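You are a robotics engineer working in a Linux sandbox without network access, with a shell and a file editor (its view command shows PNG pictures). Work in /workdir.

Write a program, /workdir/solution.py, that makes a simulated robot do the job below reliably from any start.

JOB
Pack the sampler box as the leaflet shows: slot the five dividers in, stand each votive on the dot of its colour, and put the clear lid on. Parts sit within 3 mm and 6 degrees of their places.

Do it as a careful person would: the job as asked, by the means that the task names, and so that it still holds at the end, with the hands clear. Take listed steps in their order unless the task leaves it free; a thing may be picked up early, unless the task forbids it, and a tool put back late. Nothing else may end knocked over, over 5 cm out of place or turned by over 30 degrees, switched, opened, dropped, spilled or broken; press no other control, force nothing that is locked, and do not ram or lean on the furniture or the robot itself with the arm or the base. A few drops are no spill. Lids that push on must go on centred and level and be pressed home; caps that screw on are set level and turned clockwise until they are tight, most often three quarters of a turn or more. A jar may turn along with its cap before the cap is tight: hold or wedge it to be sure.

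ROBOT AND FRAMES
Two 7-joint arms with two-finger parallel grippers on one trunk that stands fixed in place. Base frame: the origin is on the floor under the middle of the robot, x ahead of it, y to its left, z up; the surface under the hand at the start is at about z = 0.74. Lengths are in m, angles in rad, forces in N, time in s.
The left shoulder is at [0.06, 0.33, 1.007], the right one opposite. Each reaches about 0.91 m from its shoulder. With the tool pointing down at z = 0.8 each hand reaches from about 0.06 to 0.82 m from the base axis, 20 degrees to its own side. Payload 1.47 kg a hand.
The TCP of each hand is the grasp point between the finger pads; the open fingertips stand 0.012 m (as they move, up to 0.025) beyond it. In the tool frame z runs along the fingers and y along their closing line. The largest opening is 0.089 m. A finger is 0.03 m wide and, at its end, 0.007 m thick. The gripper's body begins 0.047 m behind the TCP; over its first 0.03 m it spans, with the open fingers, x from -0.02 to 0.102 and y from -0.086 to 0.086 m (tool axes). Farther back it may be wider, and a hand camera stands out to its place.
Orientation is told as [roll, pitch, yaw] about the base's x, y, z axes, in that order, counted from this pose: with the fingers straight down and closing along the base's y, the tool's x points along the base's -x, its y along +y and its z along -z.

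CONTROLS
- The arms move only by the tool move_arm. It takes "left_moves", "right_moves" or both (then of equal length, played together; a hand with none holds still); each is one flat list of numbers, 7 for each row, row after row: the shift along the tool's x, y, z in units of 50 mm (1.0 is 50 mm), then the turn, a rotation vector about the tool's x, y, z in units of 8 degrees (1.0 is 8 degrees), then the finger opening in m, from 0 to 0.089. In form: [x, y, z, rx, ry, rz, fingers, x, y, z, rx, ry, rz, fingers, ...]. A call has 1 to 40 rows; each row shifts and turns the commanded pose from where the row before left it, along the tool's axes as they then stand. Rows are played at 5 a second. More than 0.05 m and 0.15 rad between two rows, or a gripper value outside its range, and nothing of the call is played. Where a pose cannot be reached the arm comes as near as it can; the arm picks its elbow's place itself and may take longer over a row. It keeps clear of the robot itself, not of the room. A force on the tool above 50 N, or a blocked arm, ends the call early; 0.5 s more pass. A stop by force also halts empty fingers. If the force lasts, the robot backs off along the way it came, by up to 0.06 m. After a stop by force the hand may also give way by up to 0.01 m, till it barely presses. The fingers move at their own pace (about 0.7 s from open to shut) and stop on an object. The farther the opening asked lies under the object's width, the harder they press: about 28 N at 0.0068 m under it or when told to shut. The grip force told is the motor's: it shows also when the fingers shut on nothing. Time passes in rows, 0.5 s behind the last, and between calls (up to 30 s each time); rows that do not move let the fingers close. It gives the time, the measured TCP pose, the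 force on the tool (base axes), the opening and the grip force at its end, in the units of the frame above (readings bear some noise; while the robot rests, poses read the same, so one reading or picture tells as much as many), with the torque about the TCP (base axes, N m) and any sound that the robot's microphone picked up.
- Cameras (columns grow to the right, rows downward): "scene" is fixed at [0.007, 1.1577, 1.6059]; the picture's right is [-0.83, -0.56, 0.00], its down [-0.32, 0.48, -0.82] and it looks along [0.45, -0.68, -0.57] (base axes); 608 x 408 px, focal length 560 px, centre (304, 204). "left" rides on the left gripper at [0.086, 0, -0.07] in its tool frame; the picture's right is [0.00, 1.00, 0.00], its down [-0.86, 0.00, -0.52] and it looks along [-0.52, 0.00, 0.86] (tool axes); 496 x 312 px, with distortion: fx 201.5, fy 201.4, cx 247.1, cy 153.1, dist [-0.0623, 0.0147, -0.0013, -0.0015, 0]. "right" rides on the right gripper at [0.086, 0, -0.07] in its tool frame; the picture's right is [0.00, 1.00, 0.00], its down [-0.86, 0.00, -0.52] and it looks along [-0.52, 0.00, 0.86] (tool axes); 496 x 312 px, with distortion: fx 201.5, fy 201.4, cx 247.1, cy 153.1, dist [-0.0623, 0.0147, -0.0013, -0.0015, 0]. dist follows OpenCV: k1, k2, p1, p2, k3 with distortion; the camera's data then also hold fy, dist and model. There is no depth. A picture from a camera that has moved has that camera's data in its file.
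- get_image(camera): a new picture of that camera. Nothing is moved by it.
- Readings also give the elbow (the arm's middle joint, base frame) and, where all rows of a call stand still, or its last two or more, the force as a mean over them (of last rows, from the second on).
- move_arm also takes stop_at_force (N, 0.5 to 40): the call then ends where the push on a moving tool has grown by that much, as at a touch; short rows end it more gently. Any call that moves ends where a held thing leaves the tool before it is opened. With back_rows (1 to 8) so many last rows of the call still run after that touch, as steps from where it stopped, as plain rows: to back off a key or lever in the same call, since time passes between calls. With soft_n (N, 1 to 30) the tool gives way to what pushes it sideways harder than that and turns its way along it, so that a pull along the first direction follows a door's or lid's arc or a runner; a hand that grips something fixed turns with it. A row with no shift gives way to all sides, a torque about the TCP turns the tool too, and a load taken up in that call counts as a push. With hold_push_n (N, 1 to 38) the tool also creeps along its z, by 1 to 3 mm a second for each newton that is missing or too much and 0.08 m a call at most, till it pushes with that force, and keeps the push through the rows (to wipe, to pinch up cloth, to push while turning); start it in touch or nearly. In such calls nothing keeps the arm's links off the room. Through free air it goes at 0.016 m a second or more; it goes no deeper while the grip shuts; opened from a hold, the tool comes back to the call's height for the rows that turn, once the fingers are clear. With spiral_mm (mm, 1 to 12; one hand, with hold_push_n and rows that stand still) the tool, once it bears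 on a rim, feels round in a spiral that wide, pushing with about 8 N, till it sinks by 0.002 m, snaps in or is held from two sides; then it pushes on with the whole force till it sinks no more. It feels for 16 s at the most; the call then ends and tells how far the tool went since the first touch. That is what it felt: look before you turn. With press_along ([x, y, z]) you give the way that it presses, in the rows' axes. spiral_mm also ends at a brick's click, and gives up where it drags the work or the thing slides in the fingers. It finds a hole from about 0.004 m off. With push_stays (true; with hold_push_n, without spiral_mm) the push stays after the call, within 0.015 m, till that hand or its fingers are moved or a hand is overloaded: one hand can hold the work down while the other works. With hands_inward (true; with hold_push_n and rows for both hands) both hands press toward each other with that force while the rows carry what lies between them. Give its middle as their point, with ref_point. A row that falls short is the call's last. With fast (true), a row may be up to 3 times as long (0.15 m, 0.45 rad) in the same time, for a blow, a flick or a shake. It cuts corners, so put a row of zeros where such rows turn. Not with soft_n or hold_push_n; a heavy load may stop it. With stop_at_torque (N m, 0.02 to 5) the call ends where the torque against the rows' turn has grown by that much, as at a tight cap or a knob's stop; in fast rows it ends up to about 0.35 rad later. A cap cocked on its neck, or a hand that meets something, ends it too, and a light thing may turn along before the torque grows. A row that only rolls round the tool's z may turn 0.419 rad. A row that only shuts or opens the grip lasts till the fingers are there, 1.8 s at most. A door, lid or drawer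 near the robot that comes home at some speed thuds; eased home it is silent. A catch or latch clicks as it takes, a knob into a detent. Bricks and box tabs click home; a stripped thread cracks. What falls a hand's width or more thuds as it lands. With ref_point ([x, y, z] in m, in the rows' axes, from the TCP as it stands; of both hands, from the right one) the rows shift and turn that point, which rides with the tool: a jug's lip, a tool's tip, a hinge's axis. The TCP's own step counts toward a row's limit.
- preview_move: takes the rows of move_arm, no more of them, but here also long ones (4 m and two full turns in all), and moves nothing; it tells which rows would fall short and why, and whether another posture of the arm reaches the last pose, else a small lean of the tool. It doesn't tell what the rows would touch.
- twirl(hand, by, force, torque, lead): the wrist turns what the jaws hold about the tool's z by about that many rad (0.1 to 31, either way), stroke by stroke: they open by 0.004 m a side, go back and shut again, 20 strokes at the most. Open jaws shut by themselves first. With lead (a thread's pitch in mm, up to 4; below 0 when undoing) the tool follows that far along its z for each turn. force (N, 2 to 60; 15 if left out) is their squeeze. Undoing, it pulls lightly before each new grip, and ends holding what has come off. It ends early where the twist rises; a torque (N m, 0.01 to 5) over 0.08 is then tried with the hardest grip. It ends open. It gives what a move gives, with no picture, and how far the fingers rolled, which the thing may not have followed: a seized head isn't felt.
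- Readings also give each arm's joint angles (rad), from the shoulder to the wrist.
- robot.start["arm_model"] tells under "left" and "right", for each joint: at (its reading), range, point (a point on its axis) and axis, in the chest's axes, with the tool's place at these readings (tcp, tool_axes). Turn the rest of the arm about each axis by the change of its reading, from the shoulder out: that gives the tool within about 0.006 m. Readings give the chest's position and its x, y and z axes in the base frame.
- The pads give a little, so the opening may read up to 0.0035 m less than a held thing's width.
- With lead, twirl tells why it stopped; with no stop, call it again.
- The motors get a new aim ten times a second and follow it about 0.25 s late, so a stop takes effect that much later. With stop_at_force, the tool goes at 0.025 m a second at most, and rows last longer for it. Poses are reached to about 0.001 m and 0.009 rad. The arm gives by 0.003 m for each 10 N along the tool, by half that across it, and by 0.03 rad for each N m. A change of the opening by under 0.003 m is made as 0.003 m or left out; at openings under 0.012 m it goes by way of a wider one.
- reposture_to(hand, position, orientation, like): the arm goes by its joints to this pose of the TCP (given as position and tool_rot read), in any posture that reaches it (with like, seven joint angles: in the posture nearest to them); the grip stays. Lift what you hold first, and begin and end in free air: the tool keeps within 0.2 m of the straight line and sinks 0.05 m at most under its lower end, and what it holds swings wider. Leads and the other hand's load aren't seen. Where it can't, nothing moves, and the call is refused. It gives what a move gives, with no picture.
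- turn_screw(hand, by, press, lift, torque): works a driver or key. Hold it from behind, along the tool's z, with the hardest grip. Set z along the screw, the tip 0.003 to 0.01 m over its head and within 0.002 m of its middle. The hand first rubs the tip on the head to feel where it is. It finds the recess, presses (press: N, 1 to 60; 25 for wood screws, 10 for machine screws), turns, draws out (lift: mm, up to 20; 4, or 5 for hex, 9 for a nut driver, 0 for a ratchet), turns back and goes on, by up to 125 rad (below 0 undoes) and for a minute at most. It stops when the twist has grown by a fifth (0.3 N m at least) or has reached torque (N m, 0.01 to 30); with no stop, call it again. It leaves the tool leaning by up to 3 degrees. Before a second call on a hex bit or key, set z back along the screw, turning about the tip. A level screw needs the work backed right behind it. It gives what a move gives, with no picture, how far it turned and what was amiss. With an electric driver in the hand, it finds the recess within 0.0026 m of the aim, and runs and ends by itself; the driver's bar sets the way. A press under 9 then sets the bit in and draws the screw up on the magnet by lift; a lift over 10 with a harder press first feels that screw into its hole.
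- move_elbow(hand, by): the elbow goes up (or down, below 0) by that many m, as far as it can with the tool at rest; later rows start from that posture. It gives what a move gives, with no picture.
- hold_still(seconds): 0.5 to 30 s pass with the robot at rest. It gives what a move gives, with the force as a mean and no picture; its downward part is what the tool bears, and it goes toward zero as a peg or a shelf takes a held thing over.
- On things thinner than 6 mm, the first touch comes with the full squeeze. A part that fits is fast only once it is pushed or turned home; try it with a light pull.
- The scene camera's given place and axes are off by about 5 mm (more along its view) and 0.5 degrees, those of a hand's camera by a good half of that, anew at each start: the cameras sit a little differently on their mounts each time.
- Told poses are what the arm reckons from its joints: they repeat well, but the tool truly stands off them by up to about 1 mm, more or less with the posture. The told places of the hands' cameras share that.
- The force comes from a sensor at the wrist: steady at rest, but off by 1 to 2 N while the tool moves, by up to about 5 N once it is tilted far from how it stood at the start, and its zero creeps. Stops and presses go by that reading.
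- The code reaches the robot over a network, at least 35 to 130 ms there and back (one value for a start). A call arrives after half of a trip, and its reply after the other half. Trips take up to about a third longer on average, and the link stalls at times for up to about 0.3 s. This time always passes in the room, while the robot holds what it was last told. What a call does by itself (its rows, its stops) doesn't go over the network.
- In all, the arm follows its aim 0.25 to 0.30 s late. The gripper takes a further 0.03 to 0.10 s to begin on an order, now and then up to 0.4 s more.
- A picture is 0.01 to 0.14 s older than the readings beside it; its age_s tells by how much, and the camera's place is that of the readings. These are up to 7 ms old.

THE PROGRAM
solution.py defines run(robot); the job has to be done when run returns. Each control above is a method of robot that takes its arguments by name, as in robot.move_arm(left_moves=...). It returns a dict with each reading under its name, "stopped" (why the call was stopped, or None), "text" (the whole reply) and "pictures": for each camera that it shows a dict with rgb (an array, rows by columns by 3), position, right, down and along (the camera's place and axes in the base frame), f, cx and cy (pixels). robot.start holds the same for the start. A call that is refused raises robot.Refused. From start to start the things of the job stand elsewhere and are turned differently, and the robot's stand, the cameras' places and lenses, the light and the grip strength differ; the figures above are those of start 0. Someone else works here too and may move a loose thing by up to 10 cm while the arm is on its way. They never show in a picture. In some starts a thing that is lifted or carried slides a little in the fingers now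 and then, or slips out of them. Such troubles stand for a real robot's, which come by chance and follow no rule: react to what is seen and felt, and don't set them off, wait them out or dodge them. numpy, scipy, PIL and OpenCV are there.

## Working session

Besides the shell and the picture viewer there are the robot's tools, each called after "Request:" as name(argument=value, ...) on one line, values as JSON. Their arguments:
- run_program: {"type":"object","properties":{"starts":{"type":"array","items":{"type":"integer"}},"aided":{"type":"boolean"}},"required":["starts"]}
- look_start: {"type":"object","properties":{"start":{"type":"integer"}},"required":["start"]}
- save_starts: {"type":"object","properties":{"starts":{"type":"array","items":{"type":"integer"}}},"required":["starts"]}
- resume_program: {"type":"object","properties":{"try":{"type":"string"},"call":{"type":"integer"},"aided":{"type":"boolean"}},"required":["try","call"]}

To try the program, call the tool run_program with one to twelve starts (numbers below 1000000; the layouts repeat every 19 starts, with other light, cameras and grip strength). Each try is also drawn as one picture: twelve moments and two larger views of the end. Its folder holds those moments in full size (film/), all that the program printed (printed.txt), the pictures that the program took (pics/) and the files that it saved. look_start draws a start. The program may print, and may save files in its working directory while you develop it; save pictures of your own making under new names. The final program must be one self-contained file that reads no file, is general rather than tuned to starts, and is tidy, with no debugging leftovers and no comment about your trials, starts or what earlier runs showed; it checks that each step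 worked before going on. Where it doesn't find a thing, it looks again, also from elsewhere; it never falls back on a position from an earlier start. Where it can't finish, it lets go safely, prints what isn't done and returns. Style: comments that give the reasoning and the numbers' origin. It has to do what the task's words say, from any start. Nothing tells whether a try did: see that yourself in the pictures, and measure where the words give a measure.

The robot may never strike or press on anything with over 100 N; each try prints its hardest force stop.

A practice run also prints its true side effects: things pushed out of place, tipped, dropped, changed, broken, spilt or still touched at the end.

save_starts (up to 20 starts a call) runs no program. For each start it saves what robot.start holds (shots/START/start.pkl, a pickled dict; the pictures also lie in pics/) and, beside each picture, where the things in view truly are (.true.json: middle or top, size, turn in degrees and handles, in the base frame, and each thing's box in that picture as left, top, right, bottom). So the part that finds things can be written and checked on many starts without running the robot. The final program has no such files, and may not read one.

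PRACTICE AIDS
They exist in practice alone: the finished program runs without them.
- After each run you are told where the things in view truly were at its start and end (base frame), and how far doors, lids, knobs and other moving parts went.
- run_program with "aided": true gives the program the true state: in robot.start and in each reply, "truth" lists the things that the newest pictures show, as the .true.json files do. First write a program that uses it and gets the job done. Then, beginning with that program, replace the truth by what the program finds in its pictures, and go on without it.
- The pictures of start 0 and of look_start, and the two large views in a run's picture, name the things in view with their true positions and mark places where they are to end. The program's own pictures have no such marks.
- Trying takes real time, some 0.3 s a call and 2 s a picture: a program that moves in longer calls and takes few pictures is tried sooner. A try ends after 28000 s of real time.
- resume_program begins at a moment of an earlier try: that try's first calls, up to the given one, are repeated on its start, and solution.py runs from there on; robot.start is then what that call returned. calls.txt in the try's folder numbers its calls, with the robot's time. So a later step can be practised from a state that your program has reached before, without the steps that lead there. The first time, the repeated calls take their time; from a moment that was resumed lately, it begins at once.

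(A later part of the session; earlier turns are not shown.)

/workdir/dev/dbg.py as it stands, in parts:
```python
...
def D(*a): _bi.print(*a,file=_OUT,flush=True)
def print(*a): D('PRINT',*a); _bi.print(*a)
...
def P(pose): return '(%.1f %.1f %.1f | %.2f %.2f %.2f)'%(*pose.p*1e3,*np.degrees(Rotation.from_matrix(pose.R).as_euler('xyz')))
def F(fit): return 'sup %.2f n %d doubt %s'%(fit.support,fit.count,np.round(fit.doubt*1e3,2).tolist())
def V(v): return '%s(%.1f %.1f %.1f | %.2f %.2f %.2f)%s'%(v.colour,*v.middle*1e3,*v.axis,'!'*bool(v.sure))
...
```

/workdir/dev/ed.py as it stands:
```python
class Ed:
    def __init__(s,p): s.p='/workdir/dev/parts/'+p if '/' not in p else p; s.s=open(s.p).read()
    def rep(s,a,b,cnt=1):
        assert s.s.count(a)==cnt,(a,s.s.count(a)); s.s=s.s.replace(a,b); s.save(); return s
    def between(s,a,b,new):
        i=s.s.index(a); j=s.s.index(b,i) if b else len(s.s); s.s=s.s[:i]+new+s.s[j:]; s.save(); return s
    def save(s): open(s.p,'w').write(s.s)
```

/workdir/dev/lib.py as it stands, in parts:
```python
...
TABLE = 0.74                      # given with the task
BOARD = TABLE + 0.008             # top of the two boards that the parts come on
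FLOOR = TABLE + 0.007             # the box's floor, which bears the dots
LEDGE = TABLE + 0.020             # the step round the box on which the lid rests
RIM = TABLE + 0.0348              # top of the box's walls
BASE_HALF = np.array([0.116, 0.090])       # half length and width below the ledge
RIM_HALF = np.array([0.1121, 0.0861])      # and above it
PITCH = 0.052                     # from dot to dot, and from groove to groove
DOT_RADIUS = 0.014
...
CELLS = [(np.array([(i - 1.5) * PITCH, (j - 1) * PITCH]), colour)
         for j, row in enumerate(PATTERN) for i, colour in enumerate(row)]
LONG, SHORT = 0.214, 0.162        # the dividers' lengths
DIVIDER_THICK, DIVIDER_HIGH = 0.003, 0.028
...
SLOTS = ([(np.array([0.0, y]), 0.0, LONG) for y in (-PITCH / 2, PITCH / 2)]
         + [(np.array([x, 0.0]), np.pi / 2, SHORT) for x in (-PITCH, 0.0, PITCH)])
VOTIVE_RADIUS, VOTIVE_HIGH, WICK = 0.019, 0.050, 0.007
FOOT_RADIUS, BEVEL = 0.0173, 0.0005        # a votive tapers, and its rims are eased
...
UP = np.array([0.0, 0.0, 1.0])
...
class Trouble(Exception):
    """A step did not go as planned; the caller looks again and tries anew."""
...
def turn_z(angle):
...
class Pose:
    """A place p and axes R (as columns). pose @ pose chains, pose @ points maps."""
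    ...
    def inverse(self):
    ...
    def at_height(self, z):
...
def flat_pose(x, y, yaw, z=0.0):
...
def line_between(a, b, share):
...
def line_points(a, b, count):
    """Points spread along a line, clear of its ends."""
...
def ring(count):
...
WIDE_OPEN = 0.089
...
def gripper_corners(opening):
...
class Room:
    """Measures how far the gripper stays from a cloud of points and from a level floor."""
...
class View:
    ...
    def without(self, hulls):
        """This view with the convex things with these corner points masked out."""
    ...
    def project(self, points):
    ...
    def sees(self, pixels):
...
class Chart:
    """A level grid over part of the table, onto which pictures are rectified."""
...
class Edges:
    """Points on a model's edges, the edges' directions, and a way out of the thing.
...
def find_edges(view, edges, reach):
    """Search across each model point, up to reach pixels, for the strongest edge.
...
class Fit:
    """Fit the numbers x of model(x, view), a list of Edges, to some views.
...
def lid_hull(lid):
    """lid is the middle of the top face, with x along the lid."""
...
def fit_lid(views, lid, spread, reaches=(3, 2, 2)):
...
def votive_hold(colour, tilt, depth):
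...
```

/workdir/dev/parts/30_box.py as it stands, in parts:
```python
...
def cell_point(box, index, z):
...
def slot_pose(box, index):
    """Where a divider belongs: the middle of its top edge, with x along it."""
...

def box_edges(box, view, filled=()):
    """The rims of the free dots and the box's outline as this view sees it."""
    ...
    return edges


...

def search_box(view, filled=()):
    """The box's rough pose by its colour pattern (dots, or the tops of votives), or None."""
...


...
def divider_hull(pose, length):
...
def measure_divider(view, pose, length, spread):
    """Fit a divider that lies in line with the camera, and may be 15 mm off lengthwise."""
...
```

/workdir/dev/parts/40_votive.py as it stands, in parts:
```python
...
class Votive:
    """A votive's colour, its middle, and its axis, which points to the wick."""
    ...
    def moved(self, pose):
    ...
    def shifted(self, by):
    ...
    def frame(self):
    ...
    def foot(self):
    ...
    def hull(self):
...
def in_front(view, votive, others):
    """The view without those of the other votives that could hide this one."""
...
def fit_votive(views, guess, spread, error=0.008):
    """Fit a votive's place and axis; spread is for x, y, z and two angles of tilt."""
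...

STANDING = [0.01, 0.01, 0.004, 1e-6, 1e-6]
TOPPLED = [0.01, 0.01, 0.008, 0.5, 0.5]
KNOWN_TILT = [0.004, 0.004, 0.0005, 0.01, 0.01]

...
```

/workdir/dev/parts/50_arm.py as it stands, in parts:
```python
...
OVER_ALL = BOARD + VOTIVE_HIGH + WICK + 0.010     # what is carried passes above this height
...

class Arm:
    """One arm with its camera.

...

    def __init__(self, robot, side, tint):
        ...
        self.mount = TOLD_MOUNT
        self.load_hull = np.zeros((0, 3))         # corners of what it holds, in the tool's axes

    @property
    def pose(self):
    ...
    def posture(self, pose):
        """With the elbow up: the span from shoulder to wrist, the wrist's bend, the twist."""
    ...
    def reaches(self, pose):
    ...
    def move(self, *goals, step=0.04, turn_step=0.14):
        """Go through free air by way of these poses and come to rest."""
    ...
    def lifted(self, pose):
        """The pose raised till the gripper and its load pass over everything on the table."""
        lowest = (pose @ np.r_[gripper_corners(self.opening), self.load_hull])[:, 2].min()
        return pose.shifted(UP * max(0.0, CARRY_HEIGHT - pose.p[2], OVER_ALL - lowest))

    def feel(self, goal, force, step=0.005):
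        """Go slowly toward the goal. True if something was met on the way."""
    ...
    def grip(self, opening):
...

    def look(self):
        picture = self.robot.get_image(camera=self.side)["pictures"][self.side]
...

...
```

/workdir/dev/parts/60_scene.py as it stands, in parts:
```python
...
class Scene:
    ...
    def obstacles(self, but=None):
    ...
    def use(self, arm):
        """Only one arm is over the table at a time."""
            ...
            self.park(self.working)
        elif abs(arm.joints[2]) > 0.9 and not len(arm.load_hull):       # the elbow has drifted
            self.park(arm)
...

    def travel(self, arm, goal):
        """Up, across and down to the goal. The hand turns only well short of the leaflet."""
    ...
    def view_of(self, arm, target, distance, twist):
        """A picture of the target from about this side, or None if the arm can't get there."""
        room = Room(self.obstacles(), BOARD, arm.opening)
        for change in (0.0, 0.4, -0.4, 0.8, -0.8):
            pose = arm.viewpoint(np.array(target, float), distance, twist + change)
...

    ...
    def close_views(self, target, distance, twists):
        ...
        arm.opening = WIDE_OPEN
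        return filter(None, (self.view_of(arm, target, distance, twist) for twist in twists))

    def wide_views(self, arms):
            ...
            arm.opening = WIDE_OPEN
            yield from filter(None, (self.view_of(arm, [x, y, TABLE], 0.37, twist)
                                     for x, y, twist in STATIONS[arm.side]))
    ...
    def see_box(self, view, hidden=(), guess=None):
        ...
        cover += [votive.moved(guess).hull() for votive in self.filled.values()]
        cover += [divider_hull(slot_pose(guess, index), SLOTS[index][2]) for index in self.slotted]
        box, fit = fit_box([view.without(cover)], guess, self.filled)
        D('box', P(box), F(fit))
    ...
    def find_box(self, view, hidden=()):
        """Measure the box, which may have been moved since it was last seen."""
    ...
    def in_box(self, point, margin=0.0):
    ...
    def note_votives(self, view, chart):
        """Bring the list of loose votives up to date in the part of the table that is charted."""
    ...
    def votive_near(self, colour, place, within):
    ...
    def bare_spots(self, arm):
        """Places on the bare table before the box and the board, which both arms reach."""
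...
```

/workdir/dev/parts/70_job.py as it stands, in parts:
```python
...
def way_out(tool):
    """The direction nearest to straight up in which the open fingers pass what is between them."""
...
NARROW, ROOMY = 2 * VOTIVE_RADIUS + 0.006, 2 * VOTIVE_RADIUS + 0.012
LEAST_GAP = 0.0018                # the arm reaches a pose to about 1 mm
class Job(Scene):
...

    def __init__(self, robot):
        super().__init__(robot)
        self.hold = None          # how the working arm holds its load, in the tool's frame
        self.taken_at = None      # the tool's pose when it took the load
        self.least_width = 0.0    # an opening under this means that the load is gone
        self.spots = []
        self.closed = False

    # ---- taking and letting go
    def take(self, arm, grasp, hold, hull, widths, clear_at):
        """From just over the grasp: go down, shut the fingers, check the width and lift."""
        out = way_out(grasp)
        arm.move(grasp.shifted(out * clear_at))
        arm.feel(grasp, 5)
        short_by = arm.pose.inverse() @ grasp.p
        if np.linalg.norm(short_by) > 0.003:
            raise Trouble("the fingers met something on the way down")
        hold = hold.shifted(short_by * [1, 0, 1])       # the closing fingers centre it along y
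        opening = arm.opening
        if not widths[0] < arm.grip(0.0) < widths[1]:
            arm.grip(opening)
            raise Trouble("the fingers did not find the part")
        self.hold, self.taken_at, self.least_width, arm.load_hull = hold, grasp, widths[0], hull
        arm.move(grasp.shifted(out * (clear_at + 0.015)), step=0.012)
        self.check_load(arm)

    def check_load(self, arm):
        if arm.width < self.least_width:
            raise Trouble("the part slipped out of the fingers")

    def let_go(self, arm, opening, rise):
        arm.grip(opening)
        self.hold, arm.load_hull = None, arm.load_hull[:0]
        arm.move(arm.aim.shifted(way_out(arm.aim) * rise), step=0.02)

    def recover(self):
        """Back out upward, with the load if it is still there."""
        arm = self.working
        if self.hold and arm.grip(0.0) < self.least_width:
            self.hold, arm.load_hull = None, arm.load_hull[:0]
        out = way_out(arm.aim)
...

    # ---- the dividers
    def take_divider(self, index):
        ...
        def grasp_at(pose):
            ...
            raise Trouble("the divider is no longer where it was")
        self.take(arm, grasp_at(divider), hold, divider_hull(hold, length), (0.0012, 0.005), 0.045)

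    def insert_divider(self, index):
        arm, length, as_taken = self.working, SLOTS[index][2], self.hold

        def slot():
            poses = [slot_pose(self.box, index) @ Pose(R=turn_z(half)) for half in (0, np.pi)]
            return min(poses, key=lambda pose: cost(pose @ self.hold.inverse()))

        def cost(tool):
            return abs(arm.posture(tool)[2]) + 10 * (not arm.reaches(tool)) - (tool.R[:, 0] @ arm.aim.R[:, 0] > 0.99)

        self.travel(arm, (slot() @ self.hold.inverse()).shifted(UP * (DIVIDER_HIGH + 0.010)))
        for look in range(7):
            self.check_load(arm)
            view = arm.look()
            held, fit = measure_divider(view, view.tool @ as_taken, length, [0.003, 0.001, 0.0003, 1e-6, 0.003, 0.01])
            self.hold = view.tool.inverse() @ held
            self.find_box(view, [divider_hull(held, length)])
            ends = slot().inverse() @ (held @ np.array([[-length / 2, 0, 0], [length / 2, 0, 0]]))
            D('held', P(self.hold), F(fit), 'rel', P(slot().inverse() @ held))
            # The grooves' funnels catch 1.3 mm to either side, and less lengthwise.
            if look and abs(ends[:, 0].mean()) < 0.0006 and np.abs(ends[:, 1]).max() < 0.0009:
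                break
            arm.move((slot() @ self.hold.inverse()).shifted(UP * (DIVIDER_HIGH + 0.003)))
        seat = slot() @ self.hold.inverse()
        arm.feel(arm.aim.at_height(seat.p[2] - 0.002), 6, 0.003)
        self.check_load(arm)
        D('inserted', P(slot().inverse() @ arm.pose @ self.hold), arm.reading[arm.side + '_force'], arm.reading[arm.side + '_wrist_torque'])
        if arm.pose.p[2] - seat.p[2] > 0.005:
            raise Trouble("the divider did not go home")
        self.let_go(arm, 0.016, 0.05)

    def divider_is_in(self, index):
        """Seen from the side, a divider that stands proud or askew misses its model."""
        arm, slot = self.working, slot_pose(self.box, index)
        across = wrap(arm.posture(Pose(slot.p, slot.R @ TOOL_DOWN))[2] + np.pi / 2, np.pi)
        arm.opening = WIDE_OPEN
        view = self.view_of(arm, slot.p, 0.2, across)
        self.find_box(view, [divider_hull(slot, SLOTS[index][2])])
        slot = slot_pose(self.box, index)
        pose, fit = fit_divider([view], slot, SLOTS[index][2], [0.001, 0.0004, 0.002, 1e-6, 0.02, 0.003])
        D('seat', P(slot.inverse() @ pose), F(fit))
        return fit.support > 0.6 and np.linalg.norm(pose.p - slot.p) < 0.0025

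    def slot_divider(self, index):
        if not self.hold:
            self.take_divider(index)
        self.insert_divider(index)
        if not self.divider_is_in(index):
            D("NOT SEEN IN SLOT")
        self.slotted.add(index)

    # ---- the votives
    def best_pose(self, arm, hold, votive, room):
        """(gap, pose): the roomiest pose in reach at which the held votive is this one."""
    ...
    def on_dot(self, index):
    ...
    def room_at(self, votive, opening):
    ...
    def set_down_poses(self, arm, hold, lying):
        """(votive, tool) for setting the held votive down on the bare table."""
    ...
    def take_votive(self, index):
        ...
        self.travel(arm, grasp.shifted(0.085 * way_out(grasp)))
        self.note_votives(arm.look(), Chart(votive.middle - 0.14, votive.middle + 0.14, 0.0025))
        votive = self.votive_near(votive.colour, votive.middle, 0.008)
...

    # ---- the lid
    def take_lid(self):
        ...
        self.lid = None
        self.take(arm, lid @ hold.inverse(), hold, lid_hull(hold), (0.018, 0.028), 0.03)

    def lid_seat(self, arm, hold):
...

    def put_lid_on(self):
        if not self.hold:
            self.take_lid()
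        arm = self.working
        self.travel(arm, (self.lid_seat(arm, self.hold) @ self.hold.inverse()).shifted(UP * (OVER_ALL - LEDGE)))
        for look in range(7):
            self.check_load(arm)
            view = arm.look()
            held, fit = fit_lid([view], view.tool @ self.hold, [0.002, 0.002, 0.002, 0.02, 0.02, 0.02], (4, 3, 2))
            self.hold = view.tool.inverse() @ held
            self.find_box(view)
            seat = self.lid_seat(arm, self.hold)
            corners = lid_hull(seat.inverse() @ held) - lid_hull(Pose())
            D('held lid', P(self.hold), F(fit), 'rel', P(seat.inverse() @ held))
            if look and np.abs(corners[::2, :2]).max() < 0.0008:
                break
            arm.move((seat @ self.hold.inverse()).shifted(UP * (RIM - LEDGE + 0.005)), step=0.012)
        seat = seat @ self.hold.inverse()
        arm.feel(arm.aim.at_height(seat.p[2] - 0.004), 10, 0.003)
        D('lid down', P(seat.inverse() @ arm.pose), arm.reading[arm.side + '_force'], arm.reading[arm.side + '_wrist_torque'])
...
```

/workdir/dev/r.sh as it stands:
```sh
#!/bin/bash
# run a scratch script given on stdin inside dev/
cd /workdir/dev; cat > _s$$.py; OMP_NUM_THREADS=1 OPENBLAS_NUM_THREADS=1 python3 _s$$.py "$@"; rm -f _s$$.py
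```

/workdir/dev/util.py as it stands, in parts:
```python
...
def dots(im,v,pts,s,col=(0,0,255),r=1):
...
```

View /workdir/v/a.png

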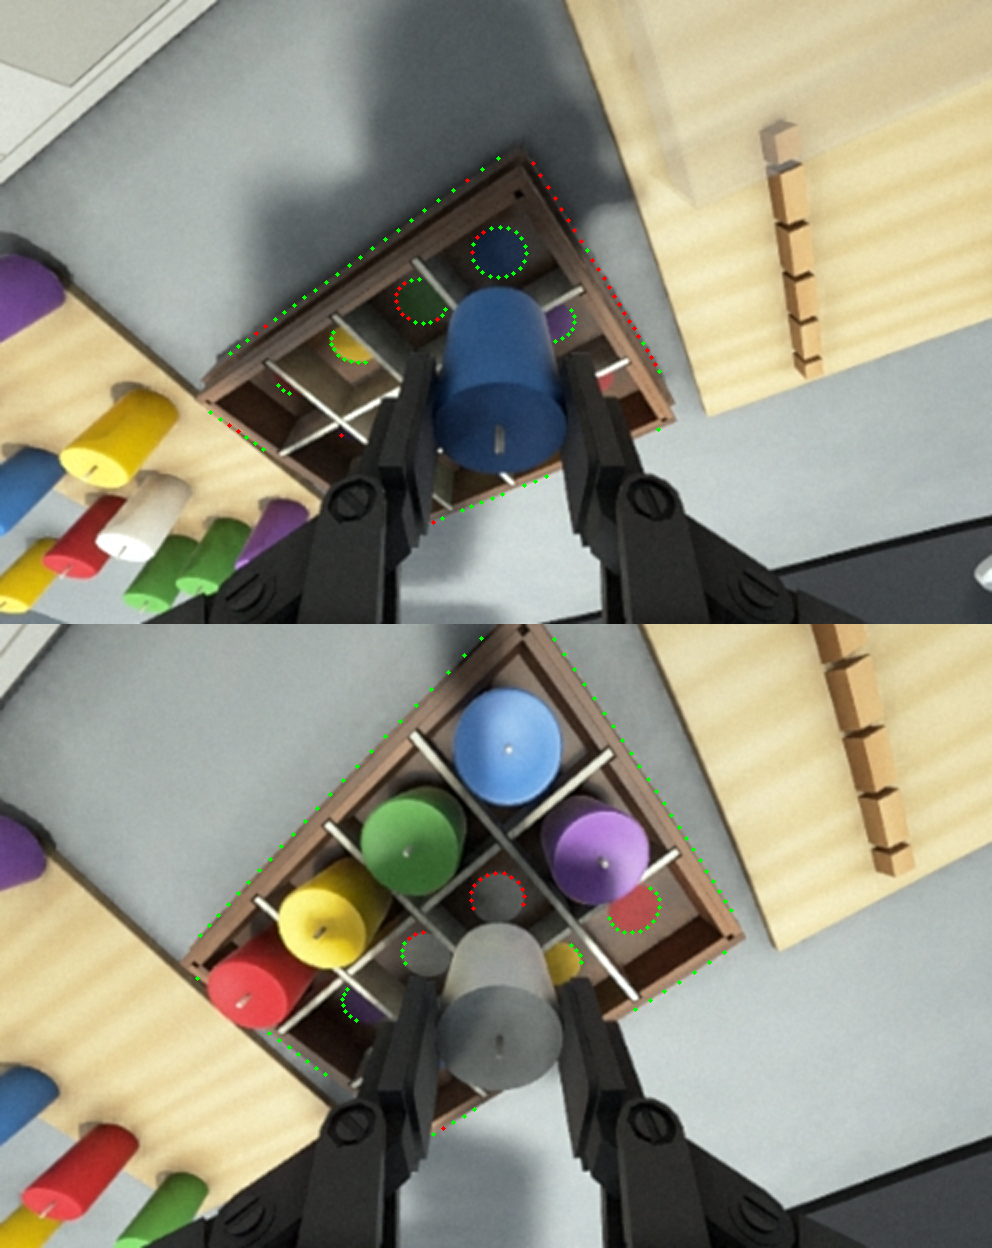

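```bash
cd /workdir/dev; ./r.sh <<'E'
from ed import Ed
e=Ed('30_box.py')
e.between('def box_edges','def search_box','''def box_edges(box, view, filled=(), slotted=()):
    """The rims of the free dots, the box's outline and its dividers' tops in this view."""
    eye, circle, edges = box.inverse() @ view.camera.p, ring(20), []
    # A dot shows where the line of sight clears the walls and the dividers.
    fences = [(axis, sign * (RIM_HALF[axis] - 0.008)) for axis in (0, 1) for sign in (-1, 1)]
    fences += [(int(SLOTS[index][2] == LONG), SLOTS[index][0].sum()) for index in slotted]
    for index, (xy, colour) in enumerate(CELLS):
        points = np.r_[xy, FLOOR] + DOT_RADIUS * circle
        at_rim = line_between(points, eye, (RIM - FLOOR) / (eye[2] - FLOOR))
        shown = np.all([(at_rim[:, axis] - at) * np.sign(xy[axis] - at) > 0.003 for axis, at in fences], axis=0)
        edges.append(Edges(box @ points, np.cross(UP, circle) @ box.R.T, circle @ box.R.T, colour,
                           shown=shown & (index not in filled)))
    for axis, sign in itertools.product((0, 1), (-1, 1)):
        out, along = sign * np.eye(3)[axis], np.eye(3)[1 - axis]
        # Of the rim, the ledge and the foot, the outermost in the picture is the outline.
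        half, z = max([(RIM_HALF, RIM), (BASE_HALF, LEDGE), (BASE_HALF, TABLE)],
                      key=lambda edge: (edge[0][axis] - eye @ out) / (eye[2] - edge[1]))
        middle, span = out * half[axis] + z * UP, along * (half[1 - axis] - 0.008)
        edges.append(Edges(box @ line_points(middle - span, middle + span, 24),
                           box.R @ along, box.R @ out, "brown"))
    for index, side in itertools.product(slotted, (-1, 1)):
        slot, cells = slot_pose(box, index), round(SLOTS[index][2] / PITCH)
        along = (np.arange(cells)[:, None] - (cells - 1) / 2) * PITCH + np.linspace(-0.018, 0.018, 6)
        points = along.reshape(-1, 1) * [1, 0, 0] + [0, side * DIVIDER_THICK / 2, 0]
        edges.append(Edges(slot @ points, slot.R[:, 0], side * slot.R[:, 1], brighter=True))
    return edges


def fit_box(views, box, filled=(), slotted=()):
    fit = Fit(views, lambda x, view: box_edges(flat_pose(*x), view, filled, slotted),
              [*box.p[:2], box.yaw], [0.01, 0.01, 0.1])
    return flat_pose(*fit.x), fit


''')
e=Ed('40_votive.py')
e.rep('''STANDING = [''','''def fit_top(views, guess):
    """Fit the rim of a standing votive's top, which is all that shows of it in the box."""
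    circle = ring(40)

    def model(x, _):
        rim = guess.top + np.r_[x, -BEVEL / 2] + (VOTIVE_RADIUS - BEVEL / 2) * circle
        return [Edges(rim, np.cross(UP, circle), circle)]

    fit = Fit(views, model, np.zeros(2), [0.004, 0.004], (5, 3, 2, 2))
    return guess.shifted(np.r_[fit.x, 0.0]), fit


STANDING = [''')
e=Ed('60_scene.py')
e.rep('''        cover += [divider_hull(slot_pose(guess, index), SLOTS[index][2]) for index in self.slotted]
        box, fit = fit_box([view.without(cover)], guess, self.filled)''','''        box, fit = fit_box([view.without(cover)], guess, self.filled, self.slotted)''')
E
./build.sh dev/dbg.py; cat > t3.py <<'E'
from util import *
def tv(l): return [Votive('x',t['centre']) for t in l['truth'] if t['name']=='votive']
def tbox(L):
    for l in L[::-1]:
        for t in l['truth']:
            if 'box' in t['name']: return flat_pose(*t['centre'][:2],np.radians(t['yaw']%180))
E
./r.sh <<'E'
from t3 import *
for n in (0,3,8):
    L=loadr('015',n); box=tbox(L); nf=0; res={}; B=[]
    for i,l in enumerate(L):
        tag=l['tag'].split('/')[0]
        if tag not in('see_held_votive','set_votive_in') or l['width']>0.06 or not any('box' in t['name'] for t in l['truth']): continue
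        v=mk(l)
        if np.linalg.norm((v.tool.p-box.p)[:2])>0.13: continue
        if tag=='set_votive_in': nf+=1
        packed=[Votive(CELLS[k][1],cell_point(box,k,FLOOR+.025)) for k in range(nf)]
        held=[votive_hold('red',0.08,0.007).moved(v.tool).hull()] if tag=='see_held_votive' else []
        b,f=fit_box([v.without([p.hull() for p in packed]+held)],box,range(nf),range(5)); B.append([*b.p[:2]*1e3,np.degrees(b.yaw),f.support,f.count])
        for k,p in enumerate(packed):
            vv=in_front(v.without(held),p,packed)
            if np.mean(vv.sees(vv.project(p.top+.019*ring(20))))<0.7: continue
            q,g=fit_top([vv],Votive(p.colour,cell_point(b,k,FLOOR+.025)))
            res.setdefault(k,[]).append([*((b.inverse()@q.middle)[:2]-CELLS[k][0])*1e3,g.support,tag=='set_votive_in'])
    B=np.array(B); print(n,'box',B.mean(0).round(2),B.std(0).round(2),B.min(0)[3:])
    for k,r in res.items():
        r=np.array(r); print('  ',k,len(r),r[:,:3].mean(0).round(2),r[:,:2].std(0).round(2),'minsup',r[:,2].min().round(2),'first',r[0].round(2))
E
```

```text
0 box [572.68  93.88  96.89   0.89 216.04] [ 0.2   0.17  0.05  0.07 52.51] [  0.7037 130.    ]
   0 22 [ 2.2  -1.32  0.71] [0.35 0.43] minsup 0.55 first [ 2.26 -0.82  0.55  1.  ]
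   1 22 [0.56 1.64 0.77] [0.35 0.23] minsup 0.62 first [1.09 1.57 0.72 1.  ]
   2 19 [0.53 1.43 0.72] [0.3 0.3] minsup 0.55 first [0.91 1.45 0.7  1.  ]
   3 15 [1.06 0.15 0.77] [0.33 0.31] minsup 0.62 first [1.2  0.75 0.62 1.  ]
   4 13 [ 0.   -0.1   0.85] [0.1 0.1] minsup 0.7 first [-0.25 -0.42  0.7   1.  ]
3 box [523.52 -89.51  92.56   0.89 226.16] [ 0.26  0.32  0.04  0.09 62.24] [ 0.6622 98.    ]
   0 27 [0.63 2.32 0.63] [0.52 0.35] minsup 0.52 first [0.83 2.45 0.78 1.  ]
   1 24 [-1.55  1.24  0.71] [0.39 0.23] minsup 0.6 first [-1.03  0.93  0.75  1.  ]
   2 11 [0.82 2.15 0.77] [0.21 0.38] minsup 0.6 first [0.84 2.64 0.8  1.  ]
   3 8 [2.49 1.58 0.81] [0.47 0.23] minsup 0.55 first [1.38 1.34 0.82 1.  ]
   4 3 [2.12 1.17 0.76] [0.29 0.31] minsup 0.72 first [1.71 0.73 0.78 1.  ]
8 box [554.36 -44.18 100.51   0.93 248.5 ] [ 0.15  0.15  0.03  0.07 54.15] [  0.7434 113.    ]
   0 11 [0.56 1.93 0.69] [0.59 0.27] minsup 0.62 first [1.04 2.04 0.75 1.  ]
   1 13 [2.12 1.18 0.72] [0.39 0.09] minsup 0.6 first [2.54 1.18 0.75 1.  ]
```

```bash
cd /workdir/dev; ./r.sh <<'E'
from t3 import *
ims=[]
for n in (0,3):
    L=loadr('015',n); box=tbox(L); nf=0
    for i,l in enumerate(L):
        if l['tag'].split('/')[0]!='set_votive_in': continue
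        v=mk(l); nf+=1
        packed=[Votive(CELLS[k][1],cell_point(box,k,FLOOR+.025)) for k in range(nf)]
        b,f=fit_box([v.without([p.hull() for p in packed])],box,range(nf),range(5))
        k=nf-1; p=packed[k]; q,g=fit_top([v],Votive(p.colour,cell_point(b,k,FLOOR+.025)))
        s=6; im=bgr(v,s); c=ring(40); e=Edges(q.top+[0,0,-.00025]+.01875*c,np.cross(UP,c),c)
        found,nrm,inv,good=find_edges(v,e,2); px=v.project(e.points); err=np.sum((found-px)*nrm,1)
        ok=good&(np.abs(err)<.8)
        dots(im,v,e.points[ok],s,(0,255,0),2); dots(im,v,e.points[~ok],s,(0,0,255),2)
        u=(v.project(q.top)*s).astype(int)
        ims.append(im[u[1]-230:u[1]+170,u[0]-200:u[0]+200]); print(np.round(np.median(err[good]),2),end=' ')
cv2.imwrite('/workdir/v/a.png',np.vstack([np.hstack(ims[i:i+3]) for i in (0,3,6)]))
E
```

```text
-0.0 0.03 -0.03 -0.11 -0.29 0.04 -0.14 -0.03 -0.45 -0.48 
```

View /workdir/v/a.png

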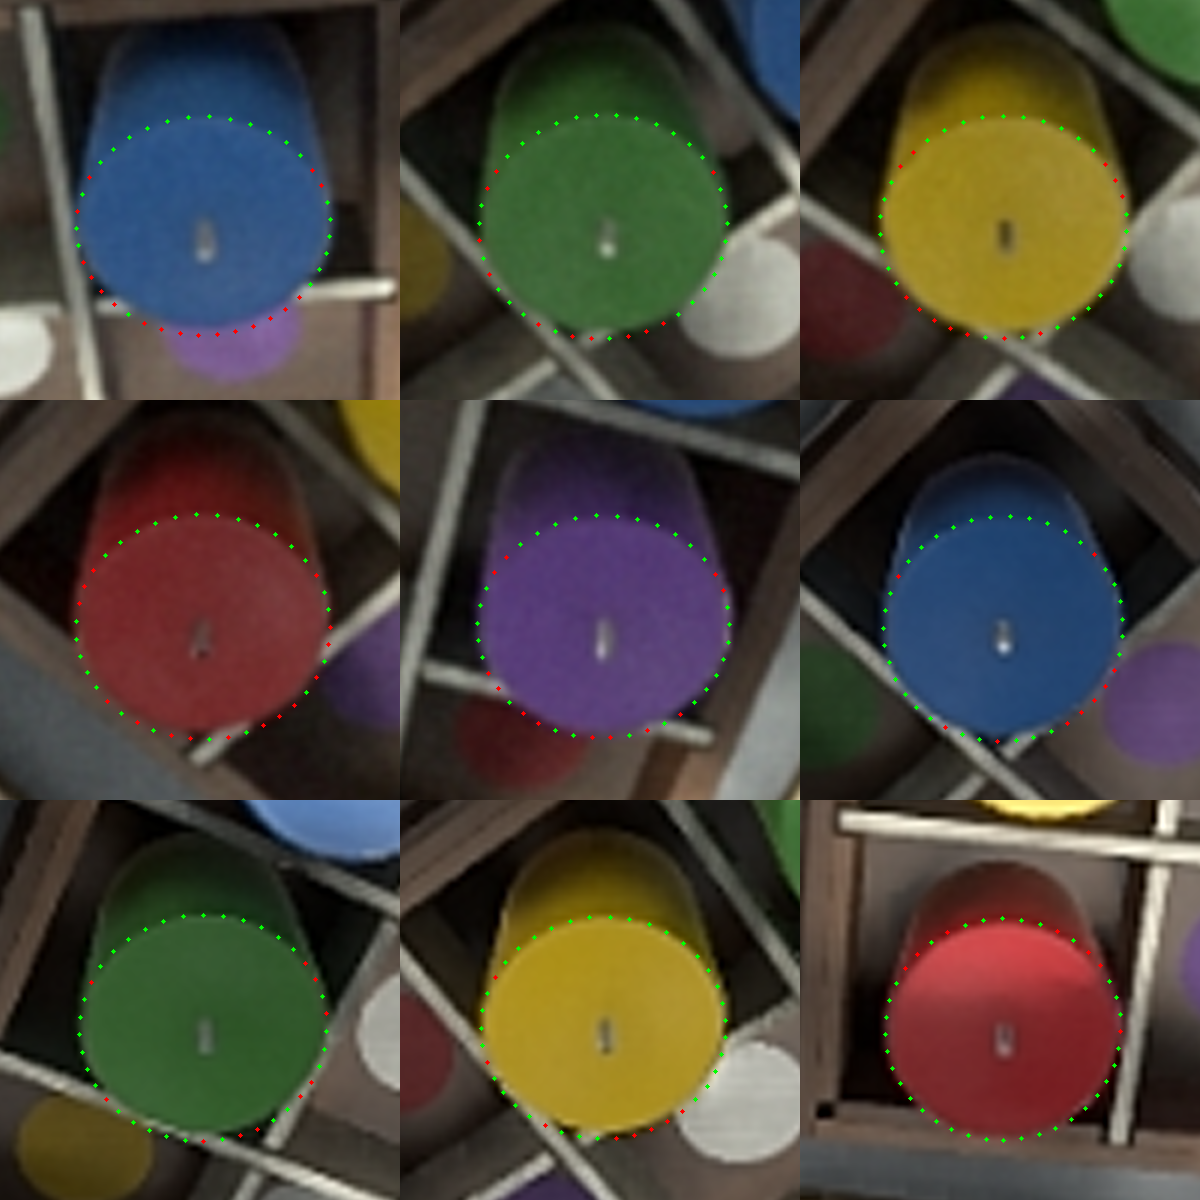

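```bash
cd /workdir/dev; ./r.sh <<'E'
from ed import Ed
e=Ed('40_votive.py')
e.rep("rim = guess.top + np.r_[x, -BEVEL / 2] + (VOTIVE_RADIUS - BEVEL / 2) * circle","rim = guess.top + np.r_[x, -BEVEL / 2] + (VOTIVE_RADIUS - BEVEL) * circle")
e.rep('''KNOWN_TILT = ''','''KNOWN_LEVEL = [0.003, 0.003, 0.0002, 0.005, 0.005]
KNOWN_TILT = ''')
e=Ed('50_arm.py')
e.rep('''        self.load_hull = np.zeros((0, 3))         # corners of what it holds, in the tool's axes
''','''        self.load = None
''')
e.rep('''lowest = (pose @ np.r_[gripper_corners(self.opening), self.load_hull])[:, 2].min()''',
'''corners = [gripper_corners(self.opening)] + ([self.load.hull] if self.load else [])
        lowest = (pose @ np.concatenate(corners))[:, 2].min()''')
e.rep('''class Arm:
''','''class Load:
    """What a hand holds: its pose or Votive and its corners, both in the tool's frame.

    widths are the openings between which the fingers may come to rest on it.
    """

    def __init__(self, hold, hull, widths):
        self.hold, self.hull, self.widths = hold, hull, widths
        self.taken_at = None      # the tool's pose when it was taken


class Arm:
''')
e.rep('''    def look(self):''','''    def check_load(self):
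        if self.width < self.load.widths[0]:
            raise Trouble("the part slipped out of the fingers")

    def look(self):''')
e=Ed('60_scene.py')
e.rep("and not len(arm.load_hull):","and not arm.load:")
e.rep('''        room = Room(self.obstacles(), BOARD, arm.opening)
        for change''','''        if not arm.load:
            arm.opening = WIDE_OPEN
        room = Room(self.obstacles(), BOARD, arm.opening)
        for change''')
e.rep('''        arm.opening = WIDE_OPEN
        return filter(''','''        return filter(''')
e.rep('''            arm.opening = WIDE_OPEN
            yield from''','''            yield from''')
e=Ed('70_job.py')
e.between('    def __init__(self, robot):','    # ---- the dividers','''    def __init__(self, robot):
        super().__init__(robot)
        self.spots = []
        self.closed = False

    @property
    def carrier(self):
        return next((arm for arm in self.arms if arm.load), None)

    # ---- taking and letting go
    def take(self, arm, grasp, load, clear_at):
        """From just over the grasp: go down, shut the fingers, check the width and lift."""
        out = way_out(grasp)
        arm.move(grasp.shifted(out * clear_at))
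        arm.feel(grasp, 5)
        short_by = arm.pose.inverse() @ grasp.p
        if np.linalg.norm(short_by) > 0.003:
            raise Trouble("the fingers met something on the way down")
        opening = arm.opening
        if not load.widths[0] < arm.grip(0.0) < load.widths[1]:
            arm.grip(opening)
            raise Trouble("the fingers did not find the part")
        load.hold = load.hold.shifted(short_by * [1, 0, 1])       # the fingers centre it along y
        arm.load, load.taken_at = load, arm.aim
        arm.move(grasp.shifted(out * (clear_at + 0.015)), step=0.012)
        arm.check_load()

    def let_go(self, arm, opening, rise):
        arm.grip(opening)
        arm.load = None
        arm.move(arm.aim.shifted(way_out(arm.aim) * rise), step=0.02)

    def recover(self):
        """Back out upward, with the load if it is still there."""
        arm = self.working
        if arm.load and arm.grip(0.0) < arm.load.widths[0]:
            arm.load = None
            D('LOST', P(arm.pose))
        out = way_out(arm.aim)
        arm.move(arm.aim.shifted(out * (arm.lifted(arm.aim).p[2] - arm.aim.p[2]) / out[2]), step=0.015)

''')
e.rep("self.take(arm, grasp_at(divider), hold, divider_hull(hold, length), (0.0012, 0.005), 0.045)","self.take(arm, grasp_at(divider), Load(hold, divider_hull(hold, length), (0.0012, 0.005)), 0.045)")
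e.between('    def insert_divider','    def divider_is_in','''    def insert_divider(self, index):
        arm, length = self.use(self.carrier), SLOTS[index][2]
        hold = arm.load.hold

        def slot():
            poses = [slot_pose(self.box, index) @ Pose(R=turn_z(half)) for half in (0, np.pi)]
            return min(poses, key=lambda pose: cost(pose @ hold.inverse()))

        def cost(tool):
            return abs(arm.posture(tool)[2]) + 10 * (not arm.reaches(tool)) - (tool.R[:, 0] @ arm.aim.R[:, 0] > 0.99)

        self.travel(arm, (slot() @ hold.inverse()).shifted(UP * (DIVIDER_HIGH + 0.014)))
        for look in range(6):
            arm.check_load()
            view = arm.look()
            held, fit = measure_divider(view, view.tool @ arm.load.hold, length, [0.003, 0.001, 0.0003, 1e-6, 0.003, 0.01])
            hold = view.tool.inverse() @ held
            self.find_box(view, [divider_hull(held, length)])
            ends = slot().inverse() @ (held @ np.array([[-length / 2, 0, 0], [length / 2, 0, 0]]))
            D('held', P(hold), F(fit), 'rel', P(slot().inverse() @ held))
            # The grooves' funnels catch 1.3 mm to either side, and less lengthwise.
            if look and abs(ends[:, 0].mean()) < 0.0006 and np.abs(ends[:, 1]).max() < 0.0009:
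                break
            arm.move((slot() @ hold.inverse()).shifted(UP * (DIVIDER_HIGH + 0.007)))
        seat = slot() @ hold.inverse()
        arm.feel(arm.aim.at_height(seat.p[2] - 0.002), 6, 0.003)
        arm.check_load()
        D('inserted', P(slot().inverse() @ arm.pose @ hold), arm.reading[arm.side + '_force'], arm.reading[arm.side + '_wrist_torque'])
        if arm.pose.p[2] - seat.p[2] > 0.008:
            raise Trouble("the divider did not go home")
        self.let_go(arm, 0.016, 0.05)

''')
e.rep('''        arm.opening = WIDE_OPEN
        view = self.view_of(arm, slot.p, 0.2, across)''','''        view = self.view_of(arm, slot.p, 0.2, across)''')
e.rep('''        if not self.hold:
            self.take_divider''','''        if not self.carrier:
            self.take_divider''')
e.between('        self.note_votives(arm.look(), Chart(votive.middle - 0.14','    # ---- the lid','''        view = arm.look()
        self.note_votives(view, Chart(votive.middle - 0.14, votive.middle + 0.14, 0.0025))
        votive = self.votive_near(votive.colour, votive.middle, 0.008)
        if not (votive and votive.sure):
            raise Trouble("the votive is no longer where it was")
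        self.votives.remove(votive)
        # One picture tells the height to about 2 mm, which is enough to tell what it stands on.
        rise = min([FLOOR] if self.in_box(votive.middle) else [TABLE, BOARD],
                   key=lambda z: abs(z - votive.foot[2])) - votive.foot[2]
        D('near', V(votive), 'rise %.1f' % (rise * 1e3))
        if votive.upright and abs(rise) < 0.003:
            clear = in_front(view, votive, self.votives + self.packed())
            votive = Votive(votive.colour, fit_votive([clear], votive.shifted(rise * UP), KNOWN_LEVEL, 0.003)[0].middle)
        gap, grasp = self.best_pose(arm, hold, votive, self.room_at(votive, arm.opening))
        if gap < LEAST_GAP / 2:
            raise Trouble("there is no longer room round the votive")
        self.travel(arm, grasp.shifted(0.085 * way_out(grasp)))
        self.take(arm, grasp, Load(hold, hold.hull(), (0.031, 0.041)), 0.045)

    def see_held_votive(self, arm):
        """A picture, and the votive in the tool's frame. Its depth hardly shows in the picture."""
        arm.check_load()
        view = arm.look()
        as_taken = arm.load.hold.moved(view.tool)
        held, fit = fit_votive([view], as_taken, KNOWN_LEVEL, 0.005)
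        D('held', V(held.moved(view.tool.inverse())), F(fit))
        if fit.support < 0.65:    # it may have slid or turned between the pads
            slid, better = fit_votive([view], as_taken, [0.004, 0.004, 0.003, 0.15, 0.15], 0.008)
            D('slid', V(slid.moved(view.tool.inverse())), F(better))
            if better.support > fit.support + 0.2:
                held = slid
        return view, held.moved(view.tool.inverse())

    def lower(self, arm, tool):
        """Set the load down, with the tool at about this pose."""
        touched = arm.feel(tool.shifted(-0.004 * UP), 4)
        arm.check_load()
        D('lowered', touched, P(tool.inverse() @ arm.pose), arm.reading[arm.side + '_force'])
        if arm.pose.p[2] - tool.p[2] > 0.012:
            raise Trouble("the votive met something on the way down")

    def set_votive_in(self, index):
        """True if the held votive could be stood in its cell."""
        arm = self.use(self.carrier)
        hold = arm.load.hold
        for look in range(3):
            gap, tool = self.best_pose(arm, hold, self.on_dot(index), Room(self.obstacles(), BOARD, NARROW))
            D('place gap %.1f' % (gap * 1e3))
            if gap < LEAST_GAP * 0.7:
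                return False
            self.travel(arm, tool.shifted(UP * (OVER_ALL - FLOOR)))
            if look < 2:
                view, hold = self.see_held_votive(arm)
                self.find_box(view, [hold.moved(view.tool).hull()])
        self.lower(arm, tool)
        self.let_go(arm, NARROW, 0.085)
        self.filled[index] = self.on_dot(index).moved(self.box.inverse())
        self.check_votives([arm.look()], [index], 0.0018)
        return True

    def set_votive_aside(self):
        arm = self.use(self.carrier)
        _, hold = self.see_held_votive(arm)
        self.spots = self.spots or self.bare_spots(arm)
        choices = itertools.chain(*(self.set_down_poses(arm, hold, lying) for lying in (False, True)))
        votive, tool = next(choices, (None, None))
        if not votive:
            raise Trouble("there is no place to set the votive down")
        D('aside', V(votive))
        self.travel(arm, arm.lifted(tool))
        _, hold = self.see_held_votive(arm)
        tool = self.best_pose(arm, hold, votive, self.room_at(votive, ROOMY))[1] or tool
        self.travel(arm, tool.shifted(0.03 * UP))
        self.lower(arm, tool)
        self.let_go(arm, ROOMY, 0.06)
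        self.votives.append(votive)
        self.spots = []

    def check_votives(self, views, indices, tolerance):
        """Those of these cells whose votive is off its dot count as empty again."""
        self.find_box(views[-1])
        for index in indices:
            guess = self.filled[index].moved(self.box)
            votive, fit = fit_top([in_front(view, guess, self.packed()) for view in views], guess)
            off = np.linalg.norm(votive.middle - self.on_dot(index).middle)
            D('check', index, V(votive.moved(self.box.inverse())), F(fit), 'off %.1f' % (off * 1e3))
            self.filled[index] = votive.moved(self.box.inverse())
            if off > tolerance or fit.support < 0.5:
                del self.filled[index]
                votive.sure = fit.support >= 0.5
                self.votives.append(votive)

    def stand_votive(self, index):
        # A far or toppled votive is first set down on the table and taken anew.
        for _ in range(6):
            if not self.carrier:
                self.take_votive(index)
            if not self.set_votive_in(index):
                self.set_votive_aside()
            if index in self.filled:
                return
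        raise Trouble("the votive does not come to stand on its dot")

''')
e.rep("self.take(arm, lid @ hold.inverse(), hold, lid_hull(hold), (0.018, 0.028), 0.03)","self.take(arm, lid @ hold.inverse(), Load(hold, lid_hull(hold), (0.018, 0.028)), 0.03)")
e.between('    def put_lid_on','        seat = seat @','''    def put_lid_on(self):
        if not self.carrier:
            self.take_lid()
        arm = self.use(self.carrier)
        hold = arm.load.hold
        self.travel(arm, (self.lid_seat(arm, hold) @ hold.inverse()).shifted(UP * (OVER_ALL - LEDGE)))
        for look in range(7):
            arm.check_load()
            view = arm.look()
            held, fit = fit_lid([view], view.tool @ arm.load.hold, [0.002, 0.002, 0.002, 0.02, 0.02, 0.02], (4, 3, 2))
            hold = view.tool.inverse() @ held
            self.find_box(view)
            seat = self.lid_seat(arm, hold)
            corners = lid_hull(seat.inverse() @ held) - lid_hull(Pose())
            D('held lid', P(hold), F(fit), 'rel', P(seat.inverse() @ held))
            if look and np.abs(corners[::2, :2]).max() < 0.0008:
                break
            arm.move((seat @ hold.inverse()).shifted(UP * (RIM - LEDGE + 0.005)), step=0.012)
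''')
e.rep("seat = seat @ self.hold.inverse()","seat = seat @ hold.inverse()")
E
grep -n 'self.hold\|load_hull\|least_width' parts/*.py; ./build.sh dev/dbg.py
cat > lg.sh <<'E'
#!/bin/bash
# lg.sh run start [from-regex]: the filtered debug log
grep -v '  mv\|\[pic\|^votive\|^divider\|^box\|^place' /workdir/runs/$1_start$2/dbg.txt | sed -n "/${3:-.}/,\$p" | sed 's/doubt \[[^]]*\]//' | cut -c1-${W:-150}
E
chmod +x lg.sh
```

```text
parts/50_arm.py:22:        self.hold, self.hull, self.widths = hold, hull, widths
```

Request:
run_program(starts=[3,8,0], aided=true)

```text
start 3: the program ran to its end; ended at 2112 s after 941 calls; force stops 0; side effects: none; picture: runs/016_start3/film.png
truly, at the start (base frame, m): sampler box middle [0.525, -0.091, 0.757], turned -88.0 degrees; long divider middle [0.619, -0.373, 0.762], turned -90.0 degrees; long divider middle [0.588, -0.373, 0.762], turned -90.0 degrees; short divider middle [0.557, -0.373, 0.762], turned -90.0 degrees; short divider middle [0.526, -0.373, 0.762], turned -90.0 degrees; short divider middle [0.495, -0.373, 0.762], turned -90.0 degrees; votive middle [0.577, 0.22, 0.773], turned -90.0 degrees; votive middle [0.648, 0.066, 0.773], turned -55.0 degrees; votive middle [0.51, 0.153, 0.773], turned -90.0 degrees; votive middle [0.644, 0.22, 0.773], turned -90.0 degrees; votive middle [0.711, 0.086, 0.773], turned -90.0 degrees; votive middle [0.577, 0.153, 0.773], turned -90.0 degrees; votive middle [0.585, 0.333, 0.765], turned 142.0 degrees; votive middle [0.51, 0.086, 0.773], turned -90.0 degrees; votive middle [0.644, 0.153, 0.773], turned -90.0 degrees; votive middle [0.51, 0.22, 0.773], turned -90.0 degrees
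truly, at the end (base frame, m): sampler box middle [0.527, -0.087, 0.757], turned -88.0 degrees; long divider middle [0.501, -0.088, 0.761], turned -88.0 degrees; long divider middle [0.553, -0.086, 0.761], turned -88.0 degrees; short divider middle [0.526, -0.035, 0.761], turned 2.0 degrees; short divider middle [0.527, -0.087, 0.761], turned 2.0 degrees; short divider middle [0.529, -0.139, 0.761], turned 2.0 degrees; votive middle [0.477, -0.165, 0.772], turned -115.0 degrees; votive middle [0.574, -0.058, 0.772], turned -81.0 degrees; votive middle [0.576, -0.11, 0.772], turned -107.0 degrees; votive middle [0.473, -0.01, 0.772], turned -30.0 degrees; votive middle [0.524, -0.008, 0.772], turned -114.0 degrees; votive middle [0.527, -0.113, 0.772], turned -32.0 degrees; votive middle [0.527, -0.062, 0.772], turned -169.0 degrees; votive middle [0.528, -0.164, 0.772], turned -100.0 degrees; votive middle [0.577, -0.166, 0.772], turned -81.0 degrees; votive middle [0.474, -0.063, 0.772], turned -122.0 degrees
put_lid_on: the box is nowhere to be seen
put_lid_on: the box is nowhere to be seen
put_lid_on: the right arm: stopped in row 10 (right hand): the held thing left the tool; the commanded pose is now the measured one
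put_lid_on: the lid is nowhere to be seen
put_lid_on: the lid is nowhere to be seen
put_lid_on: the lid is nowhere to be seen
not finished: too many tries

start 8: the program ran to its end; ended at 1188 s after 579 calls; force stops 0; side effects: none; picture: runs/016_start8/film.png
truly, at the start (base frame, m): sampler box middle [0.555, -0.045, 0.757], turned -79.0 degrees; long divider middle [0.619, -0.323, 0.762], turned -90.0 degrees; long divider middle [0.588, -0.323, 0.762], turned -90.0 degrees; short divider middle [0.557, -0.323, 0.762], turned -90.0 degrees; short divider middle [0.526, -0.323, 0.762], turned -90.0 degrees; short divider middle [0.495, -0.323, 0.762], turned -90.0 degrees; votive middle [0.576, 0.27, 0.773], turned -90.0 degrees; votive middle [0.646, 0.126, 0.773], turned 96.0 degrees; votive middle [0.509, 0.203, 0.773], turned -90.0 degrees; votive middle [0.643, 0.27, 0.773], turned -90.0 degrees; votive middle [0.71, 0.136, 0.773], turned -90.0 degrees; votive middle [0.576, 0.203, 0.773], turned -90.0 degrees; votive middle [0.74, 0.296, 0.773], turned -81.0 degrees; votive middle [0.509, 0.136, 0.773], turned -90.0 degrees; votive middle [0.643, 0.203, 0.773], turned -90.0 degrees; votive middle [0.509, 0.27, 0.773], turned -90.0 degrees
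truly, at the end (base frame, m): sampler box middle [0.556, -0.043, 0.757], turned -79.0 degrees; long divider middle [0.53, -0.048, 0.761], turned 101.0 degrees; long divider middle [0.581, -0.038, 0.761], turned 101.0 degrees; short divider middle [0.546, 0.008, 0.761], turned 11.0 degrees; short divider middle [0.556, -0.043, 0.761], turned 11.0 degrees; short divider middle [0.565, -0.094, 0.761], turned 11.0 degrees; votive middle [0.519, -0.128, 0.772], turned -106.0 degrees; votive middle [0.601, -0.008, 0.772], turned 75.0 degrees; votive middle [0.611, -0.059, 0.772], turned -99.0 degrees; votive middle [0.49, 0.023, 0.772], turned -28.0 degrees; votive middle [0.57, -0.118, 0.772], turned -103.0 degrees; votive middle [0.56, -0.068, 0.772], turned -117.0 degrees; votive middle [0.55, -0.018, 0.772], turned -21.0 degrees; votive middle [0.541, 0.034, 0.772], turned 161.0 degrees; votive middle [0.62, -0.113, 0.772], turned -96.0 degrees; votive middle [0.5, -0.026, 0.772], turned -113.0 degrees
stand_votive[4]: the fingers met something on the way down
put_lid_on: the left arm: fell short
put_lid_on: the left arm: fell short
put_lid_on: the box has been moved
put_lid_on: the box has been moved

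start 0: the program ran to its end; ended at 161 s after 92 calls; force stops 0; side effects: divider long1 is still touched; picture: runs/016_start0/film.png
truly, at the start (base frame, m): sampler box middle [0.575, 0.094, 0.757], turned -83.0 degrees; long divider middle [0.619, -0.173, 0.762], turned -90.0 degrees; long divider middle [0.588, -0.173, 0.762], turned -90.0 degrees; short divider middle [0.557, -0.173, 0.762], turned -90.0 degrees; short divider middle [0.526, -0.173, 0.762], turned -90.0 degrees; short divider middle [0.495, -0.173, 0.762], turned -90.0 degrees; votive middle [0.577, 0.42, 0.773], turned -90.0 degrees; votive middle [0.644, 0.286, 0.773], turned -90.0 degrees; votive middle [0.51, 0.353, 0.773], turned -90.0 degrees; votive middle [0.644, 0.42, 0.773], turned -90.0 degrees; votive middle [0.742, 0.265, 0.773], turned -10.0 degrees; votive middle [0.577, 0.353, 0.773], turned -90.0 degrees; votive middle [0.806, 0.451, 0.765], turned 96.0 degrees; votive middle [0.51, 0.286, 0.773], turned -90.0 degrees; votive middle [0.644, 0.353, 0.773], turned -90.0 degrees; votive middle [0.51, 0.42, 0.773], turned -90.0 degrees
truly, at the end (base frame, m): sampler box middle [0.575, 0.095, 0.757], turned -84.0 degrees; long divider middle [0.279, -0.377, 0.992], turned 39.0 degrees; short divider middle [0.526, -0.173, 0.762], turned -90.0 degrees; short divider middle [0.495, -0.173, 0.762], turned -90.0 degrees; votive middle [0.577, 0.42, 0.773], turned -90.0 degrees; votive middle [0.644, 0.286, 0.773], turned -90.0 degrees; votive middle [0.51, 0.353, 0.773], turned -90.0 degrees; votive middle [0.644, 0.42, 0.773], turned -90.0 degrees; votive middle [0.742, 0.265, 0.773], turned -10.0 degrees; votive middle [0.577, 0.353, 0.773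], turned -90.0 degrees; votive middle [0.806, 0.451, 0.765], turned 96.0 degrees; votive middle [0.51, 0.286, 0.773], turned -90.0 degrees; votive middle [0.644, 0.353, 0.773], turned -90.0 degrees; votive middle [0.51, 0.42, 0.773], turned -90.0 degrees; votive middle [0.554, 0.565, 0.765], turned -128.0 degrees; votive middle [0.722, 0.387, 0.773], turned 18.0 degrees
slot_divider[0]: the divider did not go home
slot_divider[0]: the divider did not go home
slot_divider[0]: the divider did not go home
slot_divider[0]: the divider did not go home
slot_divider[0]: the divider did not go home
slot_divider[0]: the divider did not go home
not finished: too many tries
```

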